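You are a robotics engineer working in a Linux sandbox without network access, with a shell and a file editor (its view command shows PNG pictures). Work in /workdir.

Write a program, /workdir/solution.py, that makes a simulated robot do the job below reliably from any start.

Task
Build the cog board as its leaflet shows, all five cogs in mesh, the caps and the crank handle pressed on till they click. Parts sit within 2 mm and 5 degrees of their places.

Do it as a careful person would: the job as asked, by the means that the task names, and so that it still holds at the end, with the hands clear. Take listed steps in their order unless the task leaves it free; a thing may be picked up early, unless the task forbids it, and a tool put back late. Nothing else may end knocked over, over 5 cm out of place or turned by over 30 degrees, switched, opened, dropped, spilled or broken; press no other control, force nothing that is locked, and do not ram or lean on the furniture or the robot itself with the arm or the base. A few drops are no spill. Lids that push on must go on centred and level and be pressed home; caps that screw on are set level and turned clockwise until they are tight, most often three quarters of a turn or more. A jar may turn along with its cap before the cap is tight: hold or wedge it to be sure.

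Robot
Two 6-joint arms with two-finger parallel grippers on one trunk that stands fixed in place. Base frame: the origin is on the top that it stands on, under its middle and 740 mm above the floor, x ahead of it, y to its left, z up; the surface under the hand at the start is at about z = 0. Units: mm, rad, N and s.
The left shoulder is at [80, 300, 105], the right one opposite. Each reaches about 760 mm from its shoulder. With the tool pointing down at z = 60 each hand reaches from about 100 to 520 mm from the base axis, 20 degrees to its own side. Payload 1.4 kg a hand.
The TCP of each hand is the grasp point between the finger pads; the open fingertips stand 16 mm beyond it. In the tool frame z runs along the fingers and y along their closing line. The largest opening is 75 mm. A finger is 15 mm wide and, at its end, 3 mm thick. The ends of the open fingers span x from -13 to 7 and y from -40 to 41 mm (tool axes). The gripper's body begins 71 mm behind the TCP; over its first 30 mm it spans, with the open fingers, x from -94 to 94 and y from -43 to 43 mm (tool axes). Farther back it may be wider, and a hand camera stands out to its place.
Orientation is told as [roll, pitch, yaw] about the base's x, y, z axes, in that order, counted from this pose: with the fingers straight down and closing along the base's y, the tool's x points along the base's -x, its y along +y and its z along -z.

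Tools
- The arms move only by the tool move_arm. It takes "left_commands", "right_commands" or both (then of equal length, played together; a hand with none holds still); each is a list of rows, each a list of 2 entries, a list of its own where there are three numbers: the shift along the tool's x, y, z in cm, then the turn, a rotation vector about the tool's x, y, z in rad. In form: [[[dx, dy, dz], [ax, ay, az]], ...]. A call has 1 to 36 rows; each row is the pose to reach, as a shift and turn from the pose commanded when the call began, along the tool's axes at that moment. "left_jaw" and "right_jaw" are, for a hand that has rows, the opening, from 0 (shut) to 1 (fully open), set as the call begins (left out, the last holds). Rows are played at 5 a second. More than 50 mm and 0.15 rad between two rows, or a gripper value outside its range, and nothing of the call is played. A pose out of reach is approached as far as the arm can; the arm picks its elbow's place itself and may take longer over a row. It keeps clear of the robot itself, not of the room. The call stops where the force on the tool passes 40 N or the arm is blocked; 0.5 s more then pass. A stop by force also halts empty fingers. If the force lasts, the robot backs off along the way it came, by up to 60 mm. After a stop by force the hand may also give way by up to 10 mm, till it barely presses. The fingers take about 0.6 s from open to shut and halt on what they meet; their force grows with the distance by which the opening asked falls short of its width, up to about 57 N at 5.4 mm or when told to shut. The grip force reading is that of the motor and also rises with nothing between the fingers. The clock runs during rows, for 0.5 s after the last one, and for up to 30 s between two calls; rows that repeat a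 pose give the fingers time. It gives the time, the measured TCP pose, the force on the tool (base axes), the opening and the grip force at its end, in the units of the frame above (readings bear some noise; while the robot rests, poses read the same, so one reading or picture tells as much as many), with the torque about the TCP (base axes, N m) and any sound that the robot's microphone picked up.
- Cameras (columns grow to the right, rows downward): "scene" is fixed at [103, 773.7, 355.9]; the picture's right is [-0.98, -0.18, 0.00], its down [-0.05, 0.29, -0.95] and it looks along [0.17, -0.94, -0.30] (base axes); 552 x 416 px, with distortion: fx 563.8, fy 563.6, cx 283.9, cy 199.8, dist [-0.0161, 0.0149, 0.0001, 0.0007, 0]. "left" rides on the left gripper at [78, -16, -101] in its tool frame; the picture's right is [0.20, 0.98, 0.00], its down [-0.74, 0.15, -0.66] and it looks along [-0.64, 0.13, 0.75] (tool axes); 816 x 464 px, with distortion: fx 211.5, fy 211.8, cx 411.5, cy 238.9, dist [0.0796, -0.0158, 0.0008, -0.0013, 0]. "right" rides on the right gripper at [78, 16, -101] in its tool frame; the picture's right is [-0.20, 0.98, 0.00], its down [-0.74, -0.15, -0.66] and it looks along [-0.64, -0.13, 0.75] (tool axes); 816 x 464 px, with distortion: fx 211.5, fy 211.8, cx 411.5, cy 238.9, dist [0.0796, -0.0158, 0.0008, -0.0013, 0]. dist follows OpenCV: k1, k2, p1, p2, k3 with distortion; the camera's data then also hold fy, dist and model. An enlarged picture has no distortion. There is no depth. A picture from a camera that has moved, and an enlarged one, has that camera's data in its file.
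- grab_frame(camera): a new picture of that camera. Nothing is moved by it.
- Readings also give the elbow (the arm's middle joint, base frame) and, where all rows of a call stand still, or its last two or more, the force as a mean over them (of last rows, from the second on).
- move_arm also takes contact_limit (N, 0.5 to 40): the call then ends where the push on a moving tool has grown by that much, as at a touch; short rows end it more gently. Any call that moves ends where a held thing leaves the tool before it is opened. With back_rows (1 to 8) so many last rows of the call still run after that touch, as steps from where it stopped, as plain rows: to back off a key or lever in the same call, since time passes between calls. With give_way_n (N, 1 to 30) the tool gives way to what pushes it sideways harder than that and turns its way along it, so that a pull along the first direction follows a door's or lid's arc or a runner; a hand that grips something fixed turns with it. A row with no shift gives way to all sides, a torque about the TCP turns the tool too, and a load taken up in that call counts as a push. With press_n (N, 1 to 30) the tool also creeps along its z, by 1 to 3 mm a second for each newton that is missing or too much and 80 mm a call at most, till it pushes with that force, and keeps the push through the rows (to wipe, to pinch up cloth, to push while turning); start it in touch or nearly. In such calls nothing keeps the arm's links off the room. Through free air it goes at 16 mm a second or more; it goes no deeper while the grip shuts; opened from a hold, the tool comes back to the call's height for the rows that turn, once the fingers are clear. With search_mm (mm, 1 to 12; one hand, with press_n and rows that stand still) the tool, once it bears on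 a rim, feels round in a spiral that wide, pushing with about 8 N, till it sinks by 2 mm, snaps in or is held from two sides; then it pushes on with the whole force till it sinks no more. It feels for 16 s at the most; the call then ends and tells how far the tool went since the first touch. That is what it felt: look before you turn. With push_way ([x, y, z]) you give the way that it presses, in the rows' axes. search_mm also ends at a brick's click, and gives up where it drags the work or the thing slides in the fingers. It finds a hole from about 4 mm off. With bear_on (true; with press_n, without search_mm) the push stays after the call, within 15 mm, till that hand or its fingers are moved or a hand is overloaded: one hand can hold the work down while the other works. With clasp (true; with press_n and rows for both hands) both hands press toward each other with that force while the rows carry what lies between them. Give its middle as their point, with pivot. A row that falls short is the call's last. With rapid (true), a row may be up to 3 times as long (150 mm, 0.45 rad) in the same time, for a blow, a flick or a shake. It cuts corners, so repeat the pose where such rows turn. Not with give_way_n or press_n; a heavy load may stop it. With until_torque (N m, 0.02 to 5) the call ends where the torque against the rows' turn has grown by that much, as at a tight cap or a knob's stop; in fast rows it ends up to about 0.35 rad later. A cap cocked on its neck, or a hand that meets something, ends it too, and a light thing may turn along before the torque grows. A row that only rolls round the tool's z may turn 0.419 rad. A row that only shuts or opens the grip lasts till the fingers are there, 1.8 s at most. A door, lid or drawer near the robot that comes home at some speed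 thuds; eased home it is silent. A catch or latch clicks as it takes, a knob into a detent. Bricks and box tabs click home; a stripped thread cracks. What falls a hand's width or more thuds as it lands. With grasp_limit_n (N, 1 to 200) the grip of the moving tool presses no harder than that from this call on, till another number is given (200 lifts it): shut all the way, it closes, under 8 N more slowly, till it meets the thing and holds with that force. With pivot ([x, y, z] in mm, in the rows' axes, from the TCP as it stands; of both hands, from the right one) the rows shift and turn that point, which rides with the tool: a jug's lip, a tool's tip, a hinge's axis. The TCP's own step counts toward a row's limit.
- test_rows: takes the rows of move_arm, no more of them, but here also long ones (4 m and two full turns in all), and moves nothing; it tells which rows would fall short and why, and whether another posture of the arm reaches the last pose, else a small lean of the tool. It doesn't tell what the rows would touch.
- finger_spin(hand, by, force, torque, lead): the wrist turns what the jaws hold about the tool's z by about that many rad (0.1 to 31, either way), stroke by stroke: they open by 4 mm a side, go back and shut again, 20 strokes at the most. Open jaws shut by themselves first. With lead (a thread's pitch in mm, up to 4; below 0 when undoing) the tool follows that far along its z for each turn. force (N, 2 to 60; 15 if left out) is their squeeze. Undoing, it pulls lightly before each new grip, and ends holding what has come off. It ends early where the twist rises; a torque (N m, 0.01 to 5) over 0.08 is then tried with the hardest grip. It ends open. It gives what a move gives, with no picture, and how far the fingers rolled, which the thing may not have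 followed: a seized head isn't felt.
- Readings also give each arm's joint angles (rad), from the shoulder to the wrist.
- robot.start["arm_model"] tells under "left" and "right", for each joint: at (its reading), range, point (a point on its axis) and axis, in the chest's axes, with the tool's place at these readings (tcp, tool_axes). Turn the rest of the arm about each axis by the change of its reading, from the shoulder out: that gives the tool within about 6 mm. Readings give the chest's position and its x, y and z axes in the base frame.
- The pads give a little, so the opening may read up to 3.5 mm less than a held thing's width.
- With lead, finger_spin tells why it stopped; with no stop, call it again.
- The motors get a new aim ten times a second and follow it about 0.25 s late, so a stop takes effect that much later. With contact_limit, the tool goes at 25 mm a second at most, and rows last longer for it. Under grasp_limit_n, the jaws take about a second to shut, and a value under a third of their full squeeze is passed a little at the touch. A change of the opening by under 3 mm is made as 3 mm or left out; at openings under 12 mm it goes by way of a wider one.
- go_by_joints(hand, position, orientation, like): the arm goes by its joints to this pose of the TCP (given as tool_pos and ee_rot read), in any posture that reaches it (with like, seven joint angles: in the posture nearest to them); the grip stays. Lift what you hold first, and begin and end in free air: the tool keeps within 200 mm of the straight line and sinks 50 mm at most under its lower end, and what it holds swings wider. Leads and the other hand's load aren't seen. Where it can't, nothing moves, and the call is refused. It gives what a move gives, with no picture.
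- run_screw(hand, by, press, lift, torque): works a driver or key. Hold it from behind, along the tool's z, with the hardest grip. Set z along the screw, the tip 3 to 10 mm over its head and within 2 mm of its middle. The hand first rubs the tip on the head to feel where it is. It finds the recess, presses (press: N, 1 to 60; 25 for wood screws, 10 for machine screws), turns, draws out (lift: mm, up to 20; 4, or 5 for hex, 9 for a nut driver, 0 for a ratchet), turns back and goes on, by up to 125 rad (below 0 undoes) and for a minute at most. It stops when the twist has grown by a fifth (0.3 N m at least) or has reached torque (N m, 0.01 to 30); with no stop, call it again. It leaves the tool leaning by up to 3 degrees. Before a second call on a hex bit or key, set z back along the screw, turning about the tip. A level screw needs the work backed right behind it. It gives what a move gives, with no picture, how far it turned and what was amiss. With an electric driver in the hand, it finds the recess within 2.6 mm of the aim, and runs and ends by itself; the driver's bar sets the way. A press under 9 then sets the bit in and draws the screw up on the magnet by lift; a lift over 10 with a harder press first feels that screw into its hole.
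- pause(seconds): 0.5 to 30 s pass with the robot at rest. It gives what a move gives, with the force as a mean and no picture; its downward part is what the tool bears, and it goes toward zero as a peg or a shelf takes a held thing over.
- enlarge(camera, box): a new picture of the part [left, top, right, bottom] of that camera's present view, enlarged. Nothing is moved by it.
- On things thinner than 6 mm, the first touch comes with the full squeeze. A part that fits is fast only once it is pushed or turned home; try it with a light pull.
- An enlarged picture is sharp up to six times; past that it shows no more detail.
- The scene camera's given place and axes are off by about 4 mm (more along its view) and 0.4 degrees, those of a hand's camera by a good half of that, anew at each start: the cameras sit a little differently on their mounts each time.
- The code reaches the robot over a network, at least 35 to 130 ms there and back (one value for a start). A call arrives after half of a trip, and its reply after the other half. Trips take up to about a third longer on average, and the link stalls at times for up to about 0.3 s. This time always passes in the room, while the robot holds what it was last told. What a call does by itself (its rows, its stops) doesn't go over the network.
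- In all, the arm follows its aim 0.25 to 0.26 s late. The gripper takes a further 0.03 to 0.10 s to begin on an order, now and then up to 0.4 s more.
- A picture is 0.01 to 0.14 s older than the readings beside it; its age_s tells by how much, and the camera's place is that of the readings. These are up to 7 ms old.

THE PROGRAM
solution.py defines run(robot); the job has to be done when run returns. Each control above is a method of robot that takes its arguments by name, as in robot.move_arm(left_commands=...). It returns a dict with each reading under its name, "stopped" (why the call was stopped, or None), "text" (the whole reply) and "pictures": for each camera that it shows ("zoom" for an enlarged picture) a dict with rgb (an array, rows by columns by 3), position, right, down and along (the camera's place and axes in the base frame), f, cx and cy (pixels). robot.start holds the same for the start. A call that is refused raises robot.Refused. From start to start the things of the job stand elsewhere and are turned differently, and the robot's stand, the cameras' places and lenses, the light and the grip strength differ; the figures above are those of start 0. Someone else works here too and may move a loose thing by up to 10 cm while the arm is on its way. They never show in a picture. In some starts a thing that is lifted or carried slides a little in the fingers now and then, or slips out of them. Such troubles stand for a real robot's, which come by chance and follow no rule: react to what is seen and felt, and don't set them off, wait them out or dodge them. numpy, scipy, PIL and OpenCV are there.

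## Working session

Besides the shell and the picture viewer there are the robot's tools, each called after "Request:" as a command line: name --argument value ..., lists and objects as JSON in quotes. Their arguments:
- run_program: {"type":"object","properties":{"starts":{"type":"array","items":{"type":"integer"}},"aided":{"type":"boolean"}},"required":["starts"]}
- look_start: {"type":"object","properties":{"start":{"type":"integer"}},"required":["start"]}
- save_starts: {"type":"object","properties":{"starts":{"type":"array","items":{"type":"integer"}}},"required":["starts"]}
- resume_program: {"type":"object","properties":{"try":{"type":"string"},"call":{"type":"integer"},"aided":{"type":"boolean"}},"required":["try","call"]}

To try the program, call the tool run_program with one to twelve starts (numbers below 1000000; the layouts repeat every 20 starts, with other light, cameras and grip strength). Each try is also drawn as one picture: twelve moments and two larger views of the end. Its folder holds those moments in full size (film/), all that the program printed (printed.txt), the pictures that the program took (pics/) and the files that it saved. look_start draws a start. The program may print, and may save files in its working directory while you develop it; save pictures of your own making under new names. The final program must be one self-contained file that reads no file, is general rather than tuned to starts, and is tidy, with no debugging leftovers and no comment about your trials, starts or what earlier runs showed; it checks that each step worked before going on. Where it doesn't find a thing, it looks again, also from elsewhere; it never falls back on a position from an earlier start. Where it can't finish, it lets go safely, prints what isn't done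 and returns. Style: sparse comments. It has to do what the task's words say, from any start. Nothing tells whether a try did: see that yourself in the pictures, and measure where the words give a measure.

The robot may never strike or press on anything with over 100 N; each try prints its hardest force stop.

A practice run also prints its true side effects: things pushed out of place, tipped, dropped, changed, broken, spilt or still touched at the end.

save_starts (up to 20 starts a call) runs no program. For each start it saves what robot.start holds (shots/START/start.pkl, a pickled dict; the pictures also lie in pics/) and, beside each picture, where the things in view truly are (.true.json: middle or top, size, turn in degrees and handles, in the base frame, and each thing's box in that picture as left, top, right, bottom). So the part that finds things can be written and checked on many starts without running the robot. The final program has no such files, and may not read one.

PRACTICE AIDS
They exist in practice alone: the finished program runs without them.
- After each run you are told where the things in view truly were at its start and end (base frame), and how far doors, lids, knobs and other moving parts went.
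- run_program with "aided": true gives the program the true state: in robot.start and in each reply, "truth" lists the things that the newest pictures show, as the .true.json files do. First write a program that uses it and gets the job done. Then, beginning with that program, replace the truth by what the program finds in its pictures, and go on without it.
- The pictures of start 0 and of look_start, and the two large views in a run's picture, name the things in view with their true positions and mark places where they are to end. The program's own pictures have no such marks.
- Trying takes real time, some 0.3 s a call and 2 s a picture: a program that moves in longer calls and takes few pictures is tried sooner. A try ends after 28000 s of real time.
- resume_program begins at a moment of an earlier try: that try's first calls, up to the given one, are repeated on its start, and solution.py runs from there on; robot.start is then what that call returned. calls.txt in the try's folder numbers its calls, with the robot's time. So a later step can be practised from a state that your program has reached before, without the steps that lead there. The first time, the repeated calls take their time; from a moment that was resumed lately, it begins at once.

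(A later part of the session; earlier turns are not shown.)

```bash
cd /workdir; ls -la . dev runs
```

```text
.:
total 36
drwxr-xr-x  7 agent agent 4096 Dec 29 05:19 .
drwxr-xr-x 22 root  root  4096 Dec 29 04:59 ..
drwxr-xr-x  2 agent agent 4096 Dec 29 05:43 dev
drwxr-xr-x  2 agent agent 4096 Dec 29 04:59 pics
drwxr-xr-x 10 agent agent 4096 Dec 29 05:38 runs
drwxr-xr-x 22 agent agent 4096 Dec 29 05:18 shots
-rw-r--r--  1 agent agent 5108 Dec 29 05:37 solution.py
drwxr-xr-x  3 agent agent 4096 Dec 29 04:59 start0

dev:
total 254432
drwxr-xr-x 2 agent agent      4096 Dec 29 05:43 .
drwxr-xr-x 7 agent agent      4096 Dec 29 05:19 ..
-rw-r--r-- 1 agent agent       835 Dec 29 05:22 e1.py
-rw-r--r-- 1 agent agent      2057 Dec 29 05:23 e2.py
-rw-r--r-- 1 agent agent      2881 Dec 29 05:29 e3.py
-rw-r--r-- 1 agent agent      2206 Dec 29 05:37 e4.py
-rw-r--r-- 1 agent agent      1478 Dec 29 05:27 g1.py
-rw-r--r-- 1 agent agent      1786 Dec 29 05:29 g2.pkl
-rw-r--r-- 1 agent agent      3366 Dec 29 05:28 g2.py
-rw-r--r-- 1 agent agent       655 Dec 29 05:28 g2b.py
-rw-r--r-- 1 agent agent      2484 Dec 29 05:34 g3.py
-rw-r--r-- 1 agent agent      2239 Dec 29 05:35 g4.py
-rw-r--r-- 1 agent agent     10138 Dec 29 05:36 g5.pkl
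-rw-r--r-- 1 agent agent      2093 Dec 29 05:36 g5.py
-rw-r--r-- 1 agent agent      3757 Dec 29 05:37 g6.py
-rw-r--r-- 1 agent agent      2001 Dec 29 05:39 g6lib.py
-rw-r--r-- 1 agent agent      4166 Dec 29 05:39 g7.py
-rw-r--r-- 1 agent agent      1280 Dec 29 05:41 g8.py
-rw-r--r-- 1 agent agent      1468 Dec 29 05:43 g9.py
-rw-r--r-- 1 agent agent      2902 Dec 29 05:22 kin.py
-rw-r--r-- 1 agent agent  41457669 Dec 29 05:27 log5.pkl
-rw-r--r-- 1 agent agent 104251717 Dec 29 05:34 log6_13.pkl
-rw-r--r-- 1 agent agent 104251717 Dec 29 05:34 log6_6.pkl
-rw-r--r-- 1 agent agent    752627 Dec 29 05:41 m.png
-rw-r--r-- 1 agent agent   1997207 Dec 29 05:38 m2.png
-rw-r--r-- 1 agent agent       792 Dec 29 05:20 mont.py
-rw-r--r-- 1 agent agent   3896433 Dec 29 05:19 scenes0.png
-rw-r--r-- 1 agent agent   3789517 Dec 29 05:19 scenes1.png
-rw-r--r-- 1 agent agent      1113 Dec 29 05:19 survey.py
-rw-r--r-- 1 agent agent       427 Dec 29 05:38 t.py
-rw-r--r-- 1 agent agent      5896 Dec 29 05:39 vis0.py

runs:
total 40
drwxr-xr-x 10 agent agent 4096 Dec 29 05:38 .
drwxr-xr-x  7 agent agent 4096 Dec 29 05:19 ..
drwxr-xr-x  3 agent agent 4096 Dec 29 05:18 002_start1
drwxr-xr-x  4 agent agent 4096 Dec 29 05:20 003_start4
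drwxr-xr-x  4 agent agent 4096 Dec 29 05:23 004_start0
drwxr-xr-x  4 agent agent 4096 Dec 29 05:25 005_start0
drwxr-xr-x  4 agent agent 4096 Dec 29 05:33 006_start13
drwxr-xr-x  4 agent agent 4096 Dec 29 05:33 006_start6
drwxr-xr-x  4 agent agent 4096 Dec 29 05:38 007_start0
drwxr-xr-x  4 agent agent 4096 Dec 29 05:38 007_start18
```

```bash
cd /workdir; cat dev/kin.py; cat dev/vis0.py
```

```text
import numpy as np, cv2, pickle, json
from scipy.spatial.transform import Rotation as Rot
R0=np.diag([-1.,1,-1])
J=[0,1,3,4,5,6]
def rv(v): return cv2.Rodrigues(np.asarray(v,float))[0]
def logr(R): return Rot.from_matrix(R).as_rotvec()
def pose(R,p):
    T=np.eye(4); T[:3,:3]=R; T[:3,3]=p; return T
def inv(T): return pose(T[:3,:3].T,-T[:3,:3].T@T[:3,3])
def rpy(r): return Rot.from_euler('xyz',r).as_matrix()@R0
def to_rpy(R): return Rot.from_matrix(R@R0).as_euler('xyz')
class Kin:
    def __init__(s,start,side):
        m=start['arm_model'][side]
        s.q0=np.array(m['at'])[J]; s.lim=np.array(m['range'])[J]
        s.pt=np.array(m['point'])[J]+[0,0,105.]
        s.ax=np.array(m['axis'])[J]; s.ax/=np.linalg.norm(s.ax,axis=1)[:,None]
        s.T0=pose(Rot.from_matrix(np.array(m['tool_axes']).T).as_matrix(),np.array(m['tcp'])+[0,0,105.])
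    def fk(s,q,jac=False):
        T=np.eye(4); A=[];P=[]
        for i in range(6):
            A.append(T[:3,:3]@s.ax[i]); P.append(T[:3,:3]@s.pt[i]+T[:3,3])
            R=rv(s.ax[i]*(q[i]-s.q0[i])); T=T@pose(R,s.pt[i]-R@s.pt[i])
        T=T@s.T0
        if not jac: return T
        A=np.array(A);P=np.array(P)
        return T,np.vstack([np.cross(A,T[:3,3]-P).T,A.T])
    def ik(s,T,q):
        q=np.array(q,float)
        for _ in range(60):
            F,Jm=s.fk(q,True)
            e=np.r_[T[:3,3]-F[:3,3],200*logr(T[:3,:3]@F[:3,:3].T)]
            if np.abs(e).max()<1e-3: return q
            Jm[3:]*=200
            d=np.linalg.solve(Jm.T@Jm+4*np.eye(6),Jm.T@e)
            q+=d*min(1,.4/np.abs(d).max())
        return None
class Arm:
    def __init__(s,robot,side):
        s.r=robot; s.side=side; s.k=Kin(robot.start,side); s.read(robot.start); s.cmd=s.T.copy()
    def read(s,r):
        g=lambda k:np.array(r[s.side+'_'+k])
        s.T=pose(rpy(g('ee_rot')),g('tool_pos')); s.q=g('joint angles')[J]; s.F=g('ft_force'); s.w=float(g('width')); s.last=r
    def rows(s,Ts):
        out=[]
        for T in Ts:
            D=inv(s.cmd)@T; out.append([(D[:3,3]/10).tolist(),logr(D[:3,:3]).tolist()])
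        return out
    def play(s,Ts,jaw=None,**kw):
        kw[s.side+'_commands']=s.rows(Ts)
        if jaw is not None: kw[s.side+'_jaw']=jaw
        r=s.r.move_arm(**kw); s.cmd=Ts[-1].copy(); s.read(r); return r
    def line(s,T,step=25,rstep=.12,hold=0,**kw):
        d=T[:3,3]-s.cmd[:3,3]; w=logr(T[:3,:3]@s.cmd[:3,:3].T)
        n=int(max(1,np.ceil(np.linalg.norm(d)/step),np.ceil(np.linalg.norm(w)/rstep)))
        Ts=[pose(rv(w*i/n)@s.cmd[:3,:3],s.cmd[:3,3]+d*i/n) for i in range(1,n+1)]+[T]*hold
        for i in range(0,len(Ts),36): r=s.play(Ts[i:i+36],**kw)
        return r
    def goto(s,T):
        r=s.r.go_by_joints(hand=s.side,position=T[:3,3].tolist(),orientation=to_rpy(T[:3,:3]).tolist()); s.cmd=T.copy(); s.read(r); return r
def down(p,yaw=0,tilt=0,roll=0): return pose(rv([0,0,yaw])@rv([0,-tilt,0])@rv([roll,0,0])@R0,p)
import numpy as np, cv2, pickle
from kin import *
class View:
    def __init__(s,p):
        s.f=p['f']; s.c=np.array([p['cx'],p['cy']])-.5; rgb=p['rgb']
        s.T=pose(Rot.from_matrix(np.c_[p['right'],p['down'],p['along']]).as_matrix(),p['position'])
        s.h,s.w=rgb.shape[:2]; s.valid=np.ones((s.h,s.w),np.uint8)
        if 'dist' in p:
            K=np.array([[s.f,0,s.c[0]],[0,p['fy'],s.c[1]],[0,0,1]]); N=K.copy(); N[1,1]=s.f
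            mx,my=cv2.initUndistortRectifyMap(K,np.array(p['dist']),None,N,(s.w,s.h),cv2.CV_32FC1)
            rgb=cv2.remap(rgb,mx,my,cv2.INTER_CUBIC)
            yy,xx=np.mgrid[:s.h,:s.w]
            s.valid=((mx>1)&(mx<s.w-2)&(my>1)&(my<s.h-2)&(np.hypot(xx-s.c[0],yy-s.c[1])<1.85*s.f)).astype(np.uint8)
        s.rgb=rgb; s.img=cv2.GaussianBlur(rgb.astype(np.float32),(0,0),.7)
    def px(s,X): return X[...,:2]/np.maximum(X[...,2:],1e-3)*s.f+s.c
def xf(T,X): return X@T[:3,:3].T+T[:3,3]
def ring(r,z,c=(0,0),n=48):
    a=np.arange(n)*2*np.pi/n; return np.c_[c[0]+r*np.cos(a),c[1]+r*np.sin(a),np.full(n,z)]
def lathe(prof,c=(0,0),n=48): return np.array([ring(r,z,c,n) for r,z in prof])
class Mesh:
    def __init__(s,lofts):
        V=[];Q=[];E=[];N=[];P=[];caps=[];part=[];nv=nf=0
        for k,L in enumerate(lofts):
            m,n,_=L.shape; idx=nv+np.arange(m*n).reshape(m,n); nx=np.roll(idx,-1,1)
            q=np.stack([idx[:-1],nx[:-1],nx[1:],idx[1:]],-1).reshape(-1,4)
            V.append(L.reshape(-1,3)); W=V[-1][q-nv]
            N+= [np.cross(W[:,2]-W[:,0],W[:,3]-W[:,1]),[[0,0,-1],[0,0,1]]]; P+=[W.mean(1),[L[0,0],L[-1,0]]]
            f=nf+np.arange((m-1)*n).reshape(m-1,n); nf+=(m-1)*n
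            g=np.vstack([np.full(n,nf),f,np.full(n,nf+1)]); nf+=2
            e=np.vstack([np.stack([idx,nx,g[1:],g[:-1]],-1).reshape(-1,4),np.stack([idx[:-1],idx[1:],np.roll(f,1,1),f],-1).reshape(-1,4)])
            E.append(e); part.append(np.full(len(e),k)); Q.append(q); caps+=[idx[0],idx[-1]]; nv+=m*n
        s.V=np.vstack(V); s.Q=np.vstack(Q); s.E=np.vstack(E); s.N=np.vstack(N); s.N/=np.linalg.norm(s.N,axis=1)[:,None]+1e-12; s.P=np.vstack(P); s.caps=caps; s.part=np.concatenate(part)
    def mask(s,v,T,out=None):
        out=np.zeros((v.h,v.w),np.uint8) if out is None else out
        X=xf(T,s.V); U=np.round(np.clip(v.px(X),-2e4,2e4)*16).astype(np.int32); ok=X[:,2]>8
        for q in s.Q[ok[s.Q].all(1)]: cv2.fillConvexPoly(out,U[q],1,8,4)
        for q in s.caps:
            if ok[q].sum()>2: cv2.fillPoly(out,[U[q[ok[q]]]],1,8,4)
        return out
    def outline(s,v,T,gap=3.,outer=True):
        C=inv(T)[:3,3]; front=((C-s.P)*s.N).sum(1)>0
        e=np.flatnonzero(front[s.E[:,2]]!=front[s.E[:,3]]); E=s.E[e]
        X=xf(T,s.V); ok=(X[E[:,0],2]>10)&(X[E[:,1],2]>10); e=e[ok];E=E[ok]
        A,B=v.px(X[E[:,0]]),v.px(X[E[:,1]]); ln=np.minimum(np.linalg.norm(B-A,axis=1),300)
        cum=np.r_[0,np.cumsum(ln)]; t=np.arange(gap/2,cum[-1],gap); i=np.searchsorted(cum,t)-1; fr=(t-cum[i])/ln[i]
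        d=(B-A)[i]; d/=np.linalg.norm(d,axis=1)[:,None]
        n=np.c_[-d[:,1],d[:,0]]*np.where(front[E[i,2]],1,-1)[:,None]
        e=e[i]; u=v.px(xf(T,s.pts(e,fr)))
        ok=(u>4).all(1)&(u<[v.w-5,v.h-5]).all(1); e,fr,u,n=e[ok],fr[ok],u[ok],n[ok]
        if outer:
            m=s.mask(v,T); ok=(at(m,u+2*n)==0)&(at(m,u+4*n)==0); e,fr,u,n=e[ok],fr[ok],u[ok],n[ok]
        return e,fr,u,n
    def pts(s,e,fr): return s.V[s.E[e,0]]*(1-fr[:,None])+s.V[s.E[e,1]]*fr[:,None]
def at(m,u):
    return m[np.clip(np.round(u[...,1]).astype(int),0,m.shape[0]-1),np.clip(np.round(u[...,0]).astype(int),0,m.shape[1]-1)]
def profile(img,u,n,t):
    g=(u[:,None]+n[:,None]*t[None,:,None]).astype(np.float32)
    return cv2.remap(img,g[...,0],g[...,1],cv2.INTER_LINEAR,borderMode=cv2.BORDER_REPLICATE)
def search(v,u,n,R,member=None):
    if not len(u): return np.zeros(0),np.zeros(0,bool)
    t=np.arange(-R-3,R+3.01,.5); c=profile(v.img,u,n,t)
    g=np.linalg.norm(c[:,7:-5]-c[:,5:-7],axis=2); tt=t[6:-6]; sc=g.copy()
    if member is not None:
        m=profile(member,u,n,t); sc=np.minimum(g,25)*(np.clip(m[:,1:-11]-m[:,11:-1],0,1))+g*.02*(m[:,1:-11]-m[:,11:-1]>.4)
    pk=np.zeros_like(g,bool); pk[:,1:-1]=(g[:,1:-1]>=g[:,:-2])&(g[:,1:-1]>g[:,2:])
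    sc=sc*pk*np.exp(-.7*(tt/R)**2); k=np.clip(sc.argmax(1),1,len(tt)-2); i=np.arange(len(u))
    a,b,c=g[i,k-1],g[i,k],g[i,k+1]
    d=tt[k]+.25*np.clip((a-c)/np.minimum(a-2*b+c,-1e-6),-1,1)
    return d,(sc[i,k]>2.5)&(at(v.valid,u+n*(d[:,None]+3))>0)&(at(v.valid,u)>0)
def member(v,name):
    h,s,val=cv2.split(cv2.cvtColor(v.img/255,cv2.COLOR_RGB2HSV))
    H,dh,s0,s1,v0={'wood':(33,16,.3,.8,.25),'red':(358,14,.5,1,.15),'yellow':(50,10,.55,1,.2),'blue':(213,14,.5,1,.2),'green':(110,25,.45,1,.12),'orange':(22,9,.68,1,.2),'cap':(0,200,-1,.2,.48),'handle':(275,22,.35,1,.1)}[name]
    return ((np.abs((h-H+180)%360-180)<dh)&(s>s0)&(s<=s1)&(val>v0)).astype(np.float32)
def step(T,x):
    return pose(rv(x[3:6])@T[:3,:3],T[:3,3]+x[:3])
def rrect(a,b,r,z,c=(0,0),k=8):
    P=[]
    for i,(sx,sy) in enumerate([(1,1),(-1,1),(-1,-1),(1,-1)]):
        t=np.pi/2*(i+np.arange(4)/3); arc=np.c_[sx*(a-r)+r*np.cos(t),sy*(b-r)+r*np.sin(t)]; P.append(arc)
    out=[]
    for i in range(4):
        out+=list(P[i]); A,B=P[i][-1],P[(i+1)%4][0]; out+=[A+(B-A)*j/k for j in range(1,k)]
    out=np.array(out)+c; return np.c_[out,np.full(len(out),z)]
def slab(a,b,z0,z1,r,c=(0,0),r0=None):
    r0=r if r0 is None else r0
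    return np.array([rrect(a-r0*(1-np.sin(t)),b-r0*(1-np.sin(t)),max(r*np.sin(t),.01),z0+r0*(1-np.cos(t)),c) for t in (0,.785,1.57)]+[rrect(a-r*(1-np.sin(t)),b-r*(1-np.sin(t)),max(r*np.sin(t),.01),z1-r*(1-np.cos(t)),c) for t in (1.57,.785,0)])
def draw(v,items,k=2):
    im=cv2.resize(v.rgb,None,fx=k,fy=k,interpolation=cv2.INTER_CUBIC)
    for u,col in items:
        for p in u: cv2.circle(im,tuple(np.round(((p+.5)*k-.5)*16).astype(int)),12,col,-1,cv2.LINE_AA,4)
    return im[...,::-1].copy()
```

```bash
cd /workdir; cat dev/g3.py dev/g4.py dev/g6lib.py dev/g7.py dev/mont.py dev/e3.py
```

```text
from vis0 import *
from mont import mont
import sys
np.set_printoptions(precision=2,suppress=True,linewidth=200)
def build(p):
    h,r,r0,a,b,sy,sb,sa,sh,rs,zs,rt,ch=p[:13]
    return [Mesh([slab(a,b,0,h,r,r0=r0)]),Mesh([slab(sa,sb,h,h+sh,.4,(0,sy))]),
      Mesh([lathe([(rs,h),(rs,zs-.8),(rs-.8,zs)],c,24) for c in p[13:23].reshape(5,2)]+[lathe([(rt,zs),(rt,p[23]-ch),(rt-ch,p[23])],c,24) for c in p[13:23].reshape(5,2)])]
def corr(vs,T,M,R):
    D=[]
    for v in vs:
        if not hasattr(v,'mem'): v.mem=(member(v,'wood'),member(v,'red'))
        w,r=v.mem; Rv=R*(1 if v.f<300 else 2)
        for k,m in enumerate(M):
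            if k==2 and R>3: continue
            e,fr,u,n=m.outline(v,T)
            if not len(u): continue
            d,ok=search(v,u,n,Rv,[np.maximum(w,r),r,None][k]); u=u+n*d[:,None]
            ok&=(profile(v.img,u,n,np.array([-3,3.])).max(2).min(1)>70)|(k==0)
            D.append((v,k,e[ok],fr[ok],u[ok],n[ok]))
    return D
def fitb(vs,T,M,Rs):
    for R in Rs:
        D=[(v,M[k].pts(e,fr),u,n) for v,k,e,fr,u,n in corr(vs,T,M,R)]
        res=lambda T:np.concatenate([((v.px(xf(T,X))-u)*n).sum(1) for v,X,u,n in D]+[np.zeros(1)])
        for it in range(5):
            r=res(T); Jm=np.array([(res(step(T,1e-4*x))-r)/1e-4 for x in np.eye(6)]).T
            w=1/(1+(r/(R/4))**2); H=Jm.T@(Jm*w[:,None])+np.diag([1e-2]*3+[100]*3)*R*R
            T=step(T,-np.linalg.solve(H,Jm.T@(w*r)))
    return T,res(T),H
if __name__=='__main__':
  M=build(pickle.load(open('g2.pkl','rb'))[0])
  for s in (6,13):
    log=pickle.load(open(f'../runs/006_start{s}/log.pkl','rb')); Bs=[pose(np.eye(3),[290,-30,0])]+([pose(rv([0,0,np.radians(8)]),[224,-18,0])] if s==6 else [])
    E={'left':np.eye(4),'right':np.eye(4),'scene':np.eye(4)}
    for i,l in enumerate(log):
        v=View(l['pic']); best=None
        for b,B in enumerate(Bs):
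          for E0 in (E[l['side']],np.eye(4)):
            T,r,H=fitb([v],E0@inv(v.T)@B,M,[25,20,12,8,5,3,2,1.5,1]); sc=(np.abs(r)<.4).sum()
            if best is None or sc>best[0]+10: best=sc,b,T,r,H
        sc,b,T,r,H=best; l['Tb']=T; l['b']=b; l['H']=H; l['sc']=sc; E[l['side']]=T@inv(Bs[b])@v.T
        if l['side']!='scene':
            Tt=Bs[b]@inv(T)@inv(v.T)@l['T']
            if i%4==0 and not l['tag']: print(s,i,l['side'],b,sc,len(r),'tcp',Tt[:3,3]-l['T'][:3,3],'rot',np.degrees(logr(Tt[:3,:3]@l['T'][:3,:3].T)),'q',l['q'])
    print(''.join(str(l['b']) for l in log))
    pickle.dump(log,open(f'log6_{s}.pkl','wb'))
from vis0 import *
from scipy.optimize import least_squares
np.set_printoptions(precision=2,suppress=True,linewidth=200)
for s in (6,13):
  log=pickle.load(open(f'log6_{s}.pkl','rb')); st=pickle.load(open(f'../shots/{s}/start.pkl','rb'))
  B=pose(np.eye(3),[290,-30,0]) if s==13 else pose(rv([0,0,np.radians(8)]),[224,-18,0])
  for side in ('left','right'):
    k=Kin(st,side); L=[l for l in log if l['side']==side and l['sc']>280]
    for l in L:
        p=l['pic']; l['Tc']=pose(Rot.from_matrix(np.c_[p['right'],p['down'],p['along']]).as_matrix(),p['position'])
        l['q']=k.ik(l['T'],l['q']); l['qc']=k.ik(l['cmd'],l['q']); l['J']=k.fk(l['q'],True)[1]
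        l['C']=np.linalg.inv(l['H']/.15**2*0.05); l['W']=np.linalg.cholesky(np.linalg.inv(l['C']+np.diag([.2**2]*3+[.001**2]*3))).T
    def grav(l):
        q=l['q']; J=l['J']; T=l['T']; out=np.zeros(6)
        com=T[:3,:3]@[-40,0,-120]
        out=(J[2]+np.cross(J[3:].T,com)[:,2])/300
        return out
    def res(x,use,raw=False):
        o=[]
        for l in L:
            dq=x[:6]+use[0]*x[12:18]*np.clip((l['qc']-l['q'])/[.004,.012,.01,.008,.008,.008],-1,1)+use[1]*x[18:24]*grav(l)+use[2]*x[30:36]*(l['q']-L[0]['q'])
            T=k.fk(l['q']+dq)@pose(rv(x[9:12]),x[6:9]*100)@inv(l['T'])@l['Tc']
            P=inv(T)@B@pose(rv(x[27:30]),x[24:27]*100)
            e=np.r_[l['Tb'][:3,3]-P[:3,3],logr(l['Tb'][:3,:3]@P[:3,:3].T)]
            if raw:
                D=inv(l['T'])@l['Tc']; Tt=inv(l['Tb'])@inv(D); Tp=inv(P)@inv(D); o.append(np.r_[Tt[:3,3]-Tp[:3,3],np.degrees(logr(Tt[:3,:3]@Tp[:3,:3].T))])
            else: o.append(l['W']@e)
        if raw: return np.array(o)
        return np.r_[np.concatenate(o),x/np.r_[[.05]*6,[.1]*3,[.06]*3,[.02]*6,[.03]*6,[.01]*3,[.003,.003,.01],[.03]*6]]
    print('==',s,side,len(L))
    for use in ((0,0,0),(1,0,0),(1,1,0),(1,1,1)):
        r=least_squares(res,np.zeros(36),args=(use,),loss='soft_l1'); x=r.x
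        print(use,'cost %.0f'%r.cost,'mad',1.48*np.median(np.abs(res(x,use,True)),0))
        if use in((1,1,0),): print('   off',np.degrees(x[:6]),'tool',x[6:9]*100,np.degrees(x[9:12]),'\n   play',x[12:18]*1e3,'grav',x[18:24]*1e3,'B',x[24:27]*100,np.degrees(x[27:30]))
        if use[2]: print('   scale',x[30:36]*100)
from vis0 import *
from mont import mont
np.set_printoptions(precision=2,suppress=True,linewidth=200)
log=pickle.load(open('log5.pkl','rb'))
def cog(n,p,pin=False):
    ded,wr,rm,wm,add,wt,h,rh,H,ch=p[:10]; R=2.5*n; P=[]
    for k in range(n):
        a=2*np.pi*k/n; c,s=np.cos(a),np.sin(a); rr=np.sqrt((R-ded)**2-wr**2)
        for x,y in ((rr,-wr),(R+rm,-wm),(R+add,-wt),(R+add,wt),(R+rm,wm),(rr,wr),((R-ded)*np.cos(np.pi/n),(R-ded)*np.sin(np.pi/n))): P.append((c*x-s*y,s*x+c*y))
    P=np.array(P); L=[np.array([np.c_[P,np.full(len(P),z)] for z in (0,h)]),lathe([(rh,h),(rh,H-ch),(rh-ch,H)])]
    return Mesh(L)
def rev(p): return Mesh([lathe(np.reshape(p,(-1,2)))])
def ba(G,p,fix,Rs):
    for R,free in Rs:
        DD=[]
        for vs,T,name,bd in G:
            m=bd(p); D=[]
            for v in vs:
                e,fr,u,n=m.outline(v,T,2.); d,ok=search(v,u,n,R*(1 if v.f>300 else .5),member(v,name)); D.append((v,e[ok],fr[ok],(u+n*d[:,None])[ok],n[ok]))
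            DD.append(D)
        res=lambda m,D,T:np.concatenate([((v.px(xf(T,m.pts(e,fr)))-u)*n).sum(1) for v,e,fr,u,n in D])
        for it in range(4):
            Hp=np.eye(len(p))*(.3 if free else 1e9); Hp[fix,fix]=1e9; gp=np.zeros(len(p)); keep=[]; rr=[]
            for D,(vs,T,name,bd) in zip(DD,G):
                M=bd(p); r=res(M,D,T); A=np.array([(res(M,D,step(T,1e-4*x))-r)/1e-4 for x in np.eye(6)]).T
                Bm=np.array([(res(bd(p+1e-3*x),D,T)-r)/1e-3 for x in np.eye(len(p))]).T
                w=1/(1+(r/(R/3))**2); Hi=np.linalg.inv(A.T@(A*w[:,None])+np.diag([.01]*3+[3000]*3)*R*R); C=A.T@(Bm*w[:,None]); g=A.T@(w*r)
                Hp+=Bm.T@(Bm*w[:,None])-C.T@Hi@C; gp+=Bm.T@(w*r)-C.T@Hi@g; keep.append((Hi,C,g)); rr.append(r)
            dp=-np.linalg.solve(Hp,gp); p=p+dp
            for g_,(Hi,C,g) in zip(G,keep): g_[1]=step(g_[1],-Hi@(g+C@dp))
    print(p,[np.median(np.abs(r)).round(2) for r in rr])
    for vs,T,name,bd in G: W=vs[0].T@T; print('  ',name,W[:3,3],np.degrees(logr(W[:3,:3])))
    return p
from g3 import *
a=pickle.load(open('../runs/007_start0/log.pkl','rb')); b=pickle.load(open('../runs/007_start18/log.pkl','rb')); c=pickle.load(open('log5.pkl','rb'))
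def fing(p,w):
    zt,zk,xf0,xb0,t0,xf1,xb1,t1,xf2,xb2,t2,i0,i1,i2=p; L=[]
    for sg in (1,-1):
        R=[]
        for z,f,bk,t,i in ((-45,xf2,xb2,t2,i2),(zk,xf1,xb1,t1,i1),(zt,xf0,xb0,t0,i0)):
            P=np.array([(f,i,z),(f,i+t,z),(bk,i+min(t,4),z),(bk,i,z)]); P[:,1]=sg*(P[:,1]+w/2); R.append(P[::sg])
        L.append(np.array(R))
    return Mesh(L)
def dark(v):
    h,s,val=cv2.split(cv2.cvtColor(v.img/255,cv2.COLOR_RGB2HSV)); return ((val<.36)&(s<.24)).astype(np.float32)
def mount(l): return inv(View(l['pic']).T)@l['T']
G=[]
def grp(ls):
    T=mount(ls[0]); G.append([[(View(z),l['w']) for l in ls for z in l['zoom'][:1]]+[(View(l['pic']),l['w']) for l in ls[:1]],T,T.copy()])
grp([l for l in a if l['side']=='left']+[c[6],c[9]]); grp([l for l in b if l['side']=='right'][:6]); grp([c[k] for k in (19,20,21,11,12,13,14)])
for s in (6,13):
    log=pickle.load(open(f'log6_{s}.pkl','rb'))
    for sd in ('left','right'): grp([l for l in log if l['side']==sd and l['zoom']][:5])
for s in range(20):
    st=pickle.load(open(f'../shots/{s}/start.pkl','rb'))
    for sd in ('left','right'): grp([dict(pic=st['pictures'][sd],T=pose(rpy(st[sd+'_ee_rot']),st[sd+'_tool_pos']),w=75,zoom=[])])
p=np.array([16,-2,5,-6,3,6,-25,6,7,-60,22,0,0,0.])
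for R,free in ((20,0),(15,0),(12,1),(10,1),(8,1),(6,1),(4,1),(3,1),(2,1),(2,1)):
    DD=[]
    for vs,T,T0 in G:
        D=[]
        for v,w in vs:
            m=fing(p,w); e,fr,u,n=m.outline(v,T); d,ok=search(v,u,n,R*(1 if v.f>300 else .5),dark(v)); ok&=m.pts(e,fr)[:,2]>-35; D.append((v,w,e[ok],fr[ok],(u+n*d[:,None])[ok],n[ok]))
        DD.append(D)
    ws={w for vs,_,_ in G for v,w in vs}
    res=lambda M,D,T:np.concatenate([((v.px(xf(T,M[w].pts(e,fr)))-u)*n).sum(1) for v,w,e,fr,u,n in D])
    for it in range(3):
        M={w:fing(p,w) for w in ws}; Ms=[{w:fing(p+1e-3*x,w) for w in ws} for x in np.eye(len(p))]
        Hp=np.eye(len(p))*(.1 if free else 1e9); gp=np.zeros(len(p)); keep=[]; rr=[]
        for D,(vs,T,T0) in zip(DD,G):
            r=res(M,D,T); A=np.array([(res(M,D,step(T,1e-4*x))-r)/1e-4 for x in np.eye(6)]).T; Bm=np.array([(res(m,D,T)-r)/1e-3 for m in Ms]).T
            w=1/(1+(r/(R/3))**2); Pr=np.diag([1/1.5**2]*3+[1/.003**2]*3)*4; x0=np.r_[T[:3,3]-T0[:3,3],logr(T[:3,:3]@T0[:3,:3].T)]
            Hi=np.linalg.inv(A.T@(A*w[:,None])+Pr); C=A.T@(Bm*w[:,None]); g=A.T@(w*r)+Pr@x0
            Hp+=Bm.T@(Bm*w[:,None])-C.T@Hi@C; gp+=Bm.T@(w*r)-C.T@Hi@g; keep.append((Hi,C,g)); rr.append(r)
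        dp=-np.linalg.solve(Hp,gp); p=p+dp
        for g_,(Hi,C,g) in zip(G,keep): g_[1]=step(g_[1],-Hi@(g+C@dp))
print(p,[np.median(np.abs(r)).round(2).item() for r in rr[:7]])
X=np.array([np.r_[T0[:3,:3].T@(T[:3,3]-T0[:3,3]),np.degrees(logr(T[:3,:3]@T0[:3,:3].T))] for vs,T,T0 in G]); print(X[:7]); print(X[7:].mean(0),X[7:].std(0),np.abs(X[7:]).max(0))
ims=[draw(v,[(fing(p,w).outline(v,T)[2],(0,255,255))],1) for vs,T,_ in G[:2] for v,w in vs[2:3]]
B=pose(np.eye(3),[290,-130,0]); Mb=build(pickle.load(open('g5.pkl','rb'))[0])
sv=[View(l['pic']) for l in a if l['side']=='scene'][1:]; Ts=fitb(sv[:1],inv(sv[0].T)@B,Mb,[10,6,4,3,2,1])[0]
for k in (10,12):
    l=a[k]; v=View(l['pic']); Tb=fitb([v,View(l['zoom'][0])],inv(v.T)@B,Mb,[20,12,8,5,3,2,1.5,1])[0]; s=View(a[k+1]['pic']); T=Ts@inv(Tb)@G[0][1]
    ims.append(draw(s,[(fing(p,l['w']).outline(s,T)[2],(0,255,255))],1))
mont(ims,'m.png',2)
import g6lib
from g6lib import rev,ba
hb=lambda p:rev([(p[0],0),(p[0],p[1]),(p[2],p[3]),(p[4],p[5]),(p[4],p[6]),(p[7],46)])
p=np.array([7.5,11,8.5,22,9,32,41,6]); g6lib.log=b+[c[17]]; GG=[]
for l,X in ((b[0],[383,-338,4]),(b[-1],[383,-338,4]),(b[-2],[383,-338,4]),(c[17],[428,-475,4])):
    v=View(l['zoom'][0] if 'zoom' in l else l['pic']); T=inv(v.T)@pose(np.eye(3),X); cen=np.argwhere(member(v,'handle')).mean(0)[::-1]
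    for _ in range(2): T[:2,3]+=(cen-np.argwhere(hb(p).mask(v,T)).mean(0)[::-1])*T[2,3]/v.f
    GG.append([[v],T,'handle',hb])
ba(GG,p,[4],[(12,0),(8,0),(5,0),(4,0),(3,1),(3,1),(2,1),(2,1),(1.5,1),(1.5,1),(1,1)])
import sys, cv2, numpy as np
def mont(files,out,cols=3,w=None,label=True):
    ims=[cv2.imread(f) if isinstance(f,str) else f for f in files]
    if w: ims=[cv2.resize(i,(w,int(i.shape[0]*w/i.shape[1])),interpolation=cv2.INTER_AREA if w<i.shape[1] else cv2.INTER_CUBIC) for i in ims]
    H=max(i.shape[0] for i in ims); W=max(i.shape[1] for i in ims)
    rows=(len(ims)+cols-1)//cols
    o=np.zeros((rows*H,cols*W,3),np.uint8)
    for k,i in enumerate(ims):
        i=i.copy()
        if label and isinstance(files[k],str): cv2.putText(i,files[k].split('/')[-1][:-4],(3,14),0,.5,(0,255,255),1)
        o[k//cols*H:k//cols*H+i.shape[0],k%cols*W:k%cols*W+i.shape[1]]=i
    cv2.imwrite(out,o)
if __name__=='__main__':
    mont(sys.argv[4:],sys.argv[1],int(sys.argv[2]),int(sys.argv[3]) or None)
def proj(p,X):
    d=np.asarray(X,float)-p['position']; z=d@p['along']
    x=np.array([d@p['right']/z,d@p['down']/z]); r2=x@x; k=p.get('dist',[0,0])
    return x*(1+k[0]*r2+k[1]*r2*r2)*p['f']+[p['cx'],p['cy']]
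def run(robot):
    np.set_printoptions(precision=3,suppress=True,linewidth=200)
    log=[]; rng=np.random.default_rng(1)
    bx,by=[t for t in robot.start['truth'] if t['name']=='cog board'][0]['centre'][:2]
    def shot(a,pts=(),zs=4,tag=''):
        r=robot.grab_frame(camera=a.side); p=r['pictures'][a.side]
        log.append(dict(side=a.side,T=a.T,q=a.q,cmd=a.cmd,w=a.w,F=a.F,M=a.last[a.side+'_moment'],pic=p,zoom=[],tag=tag))
        for X in pts:
            u=proj(p,X); w,h=408/zs,232/zs
            u=np.clip(u,[w,h],[816-w,464-h])
            r=robot.enlarge(camera=a.side,box=[int(u[0]-w),int(u[1]-h),int(u[0]+w),int(u[1]+h)]); log[-1]['zoom'].append(r['pictures']['zoom'])
    def scene(X,zs=6):
        p=robot.start['pictures']['scene']; u=proj(p,X); w,h=276/zs,208/zs
        u=np.clip(u,[w,h],[552-w,416-h])
        r=robot.enlarge(camera='scene',box=[int(u[0]-w),int(u[1]-h),int(u[0]+w),int(u[1]+h)]); log.append(dict(side='scene',pic=r['pictures']['zoom']))
    L=Arm(robot,'left'); R=Arm(robot,'right')
    L.goto(down([300,420,120],.4)); R.goto(down([250,-520,120],-.8))
    scene([bx,by,20],2.2); scene([bx,by+80,20],5); scene([bx,by-80,20],5)
    for a,sg in ((L,1),(R,-1)):
        a.line(down([300,300*sg,120])); n=0
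        while n<26:
            p=np.array([bx+rng.uniform(-40,70),by+rng.uniform(-120,120),rng.uniform(95,150)])
            az=np.arctan2(p[1]-300*sg,p[0]-60); yaw=np.clip(az*.5+rng.uniform(-.8,.8),-1,1)
            T=down(p,yaw,rng.uniform(-.1,.3),rng.uniform(-.15,.15)); q=a.k.ik(T,a.q)
            if q is None or (q<a.k.lim[:,0]+.08).any() or (q>a.k.lim[:,1]-.08).any() or q[2]<.4: continue
            a.line(T,step=40,rstep=.14,hold=1); shot(a,[[bx,by+rng.uniform(-70,70),30]] if n%4==0 else [],3); n+=1
        T=down([bx,by+sg*60,100],-.3*sg); a.line(T); qc=a.k.ik(T,a.q)
        for j in range(6):
            for u in (1,0,-1,0):
                q=qc.copy(); q[j]+=u*.06; a.play([a.k.fk((q+a.q)/2),a.k.fk(q)])
                if u==0: shot(a,tag='b%d'%j)
        a.line(down([300,300*sg,120])); a.line(down([250,500*sg,120],.7*sg))
    R.line(down([250,-400,100],-.5))
    for r in (95,110,130,150):
        for yaw in (0,-.8,-1.3,-1.8):
            out=[]
            for tilt in (0,-.2,-.4,-.6):
                Ts=[]
                for rr,z in ((r+60,90),(r,80),(r,30)):
                    Ts.append(pose(rv([0,0,-.5])@rv([0,-tilt,0])@rv([0,0,yaw])@R0,[60+rr*np.cos(.5),-300-rr*np.sin(.5),z]))
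                t=robot.test_rows(right_commands=R.rows(Ts))['text']; print(r,yaw,tilt,t[:170].replace('right hand would fall short','').replace('(1 is at the shoulder)',''))
    pickle.dump(log,open('log.pkl','wb'))
```

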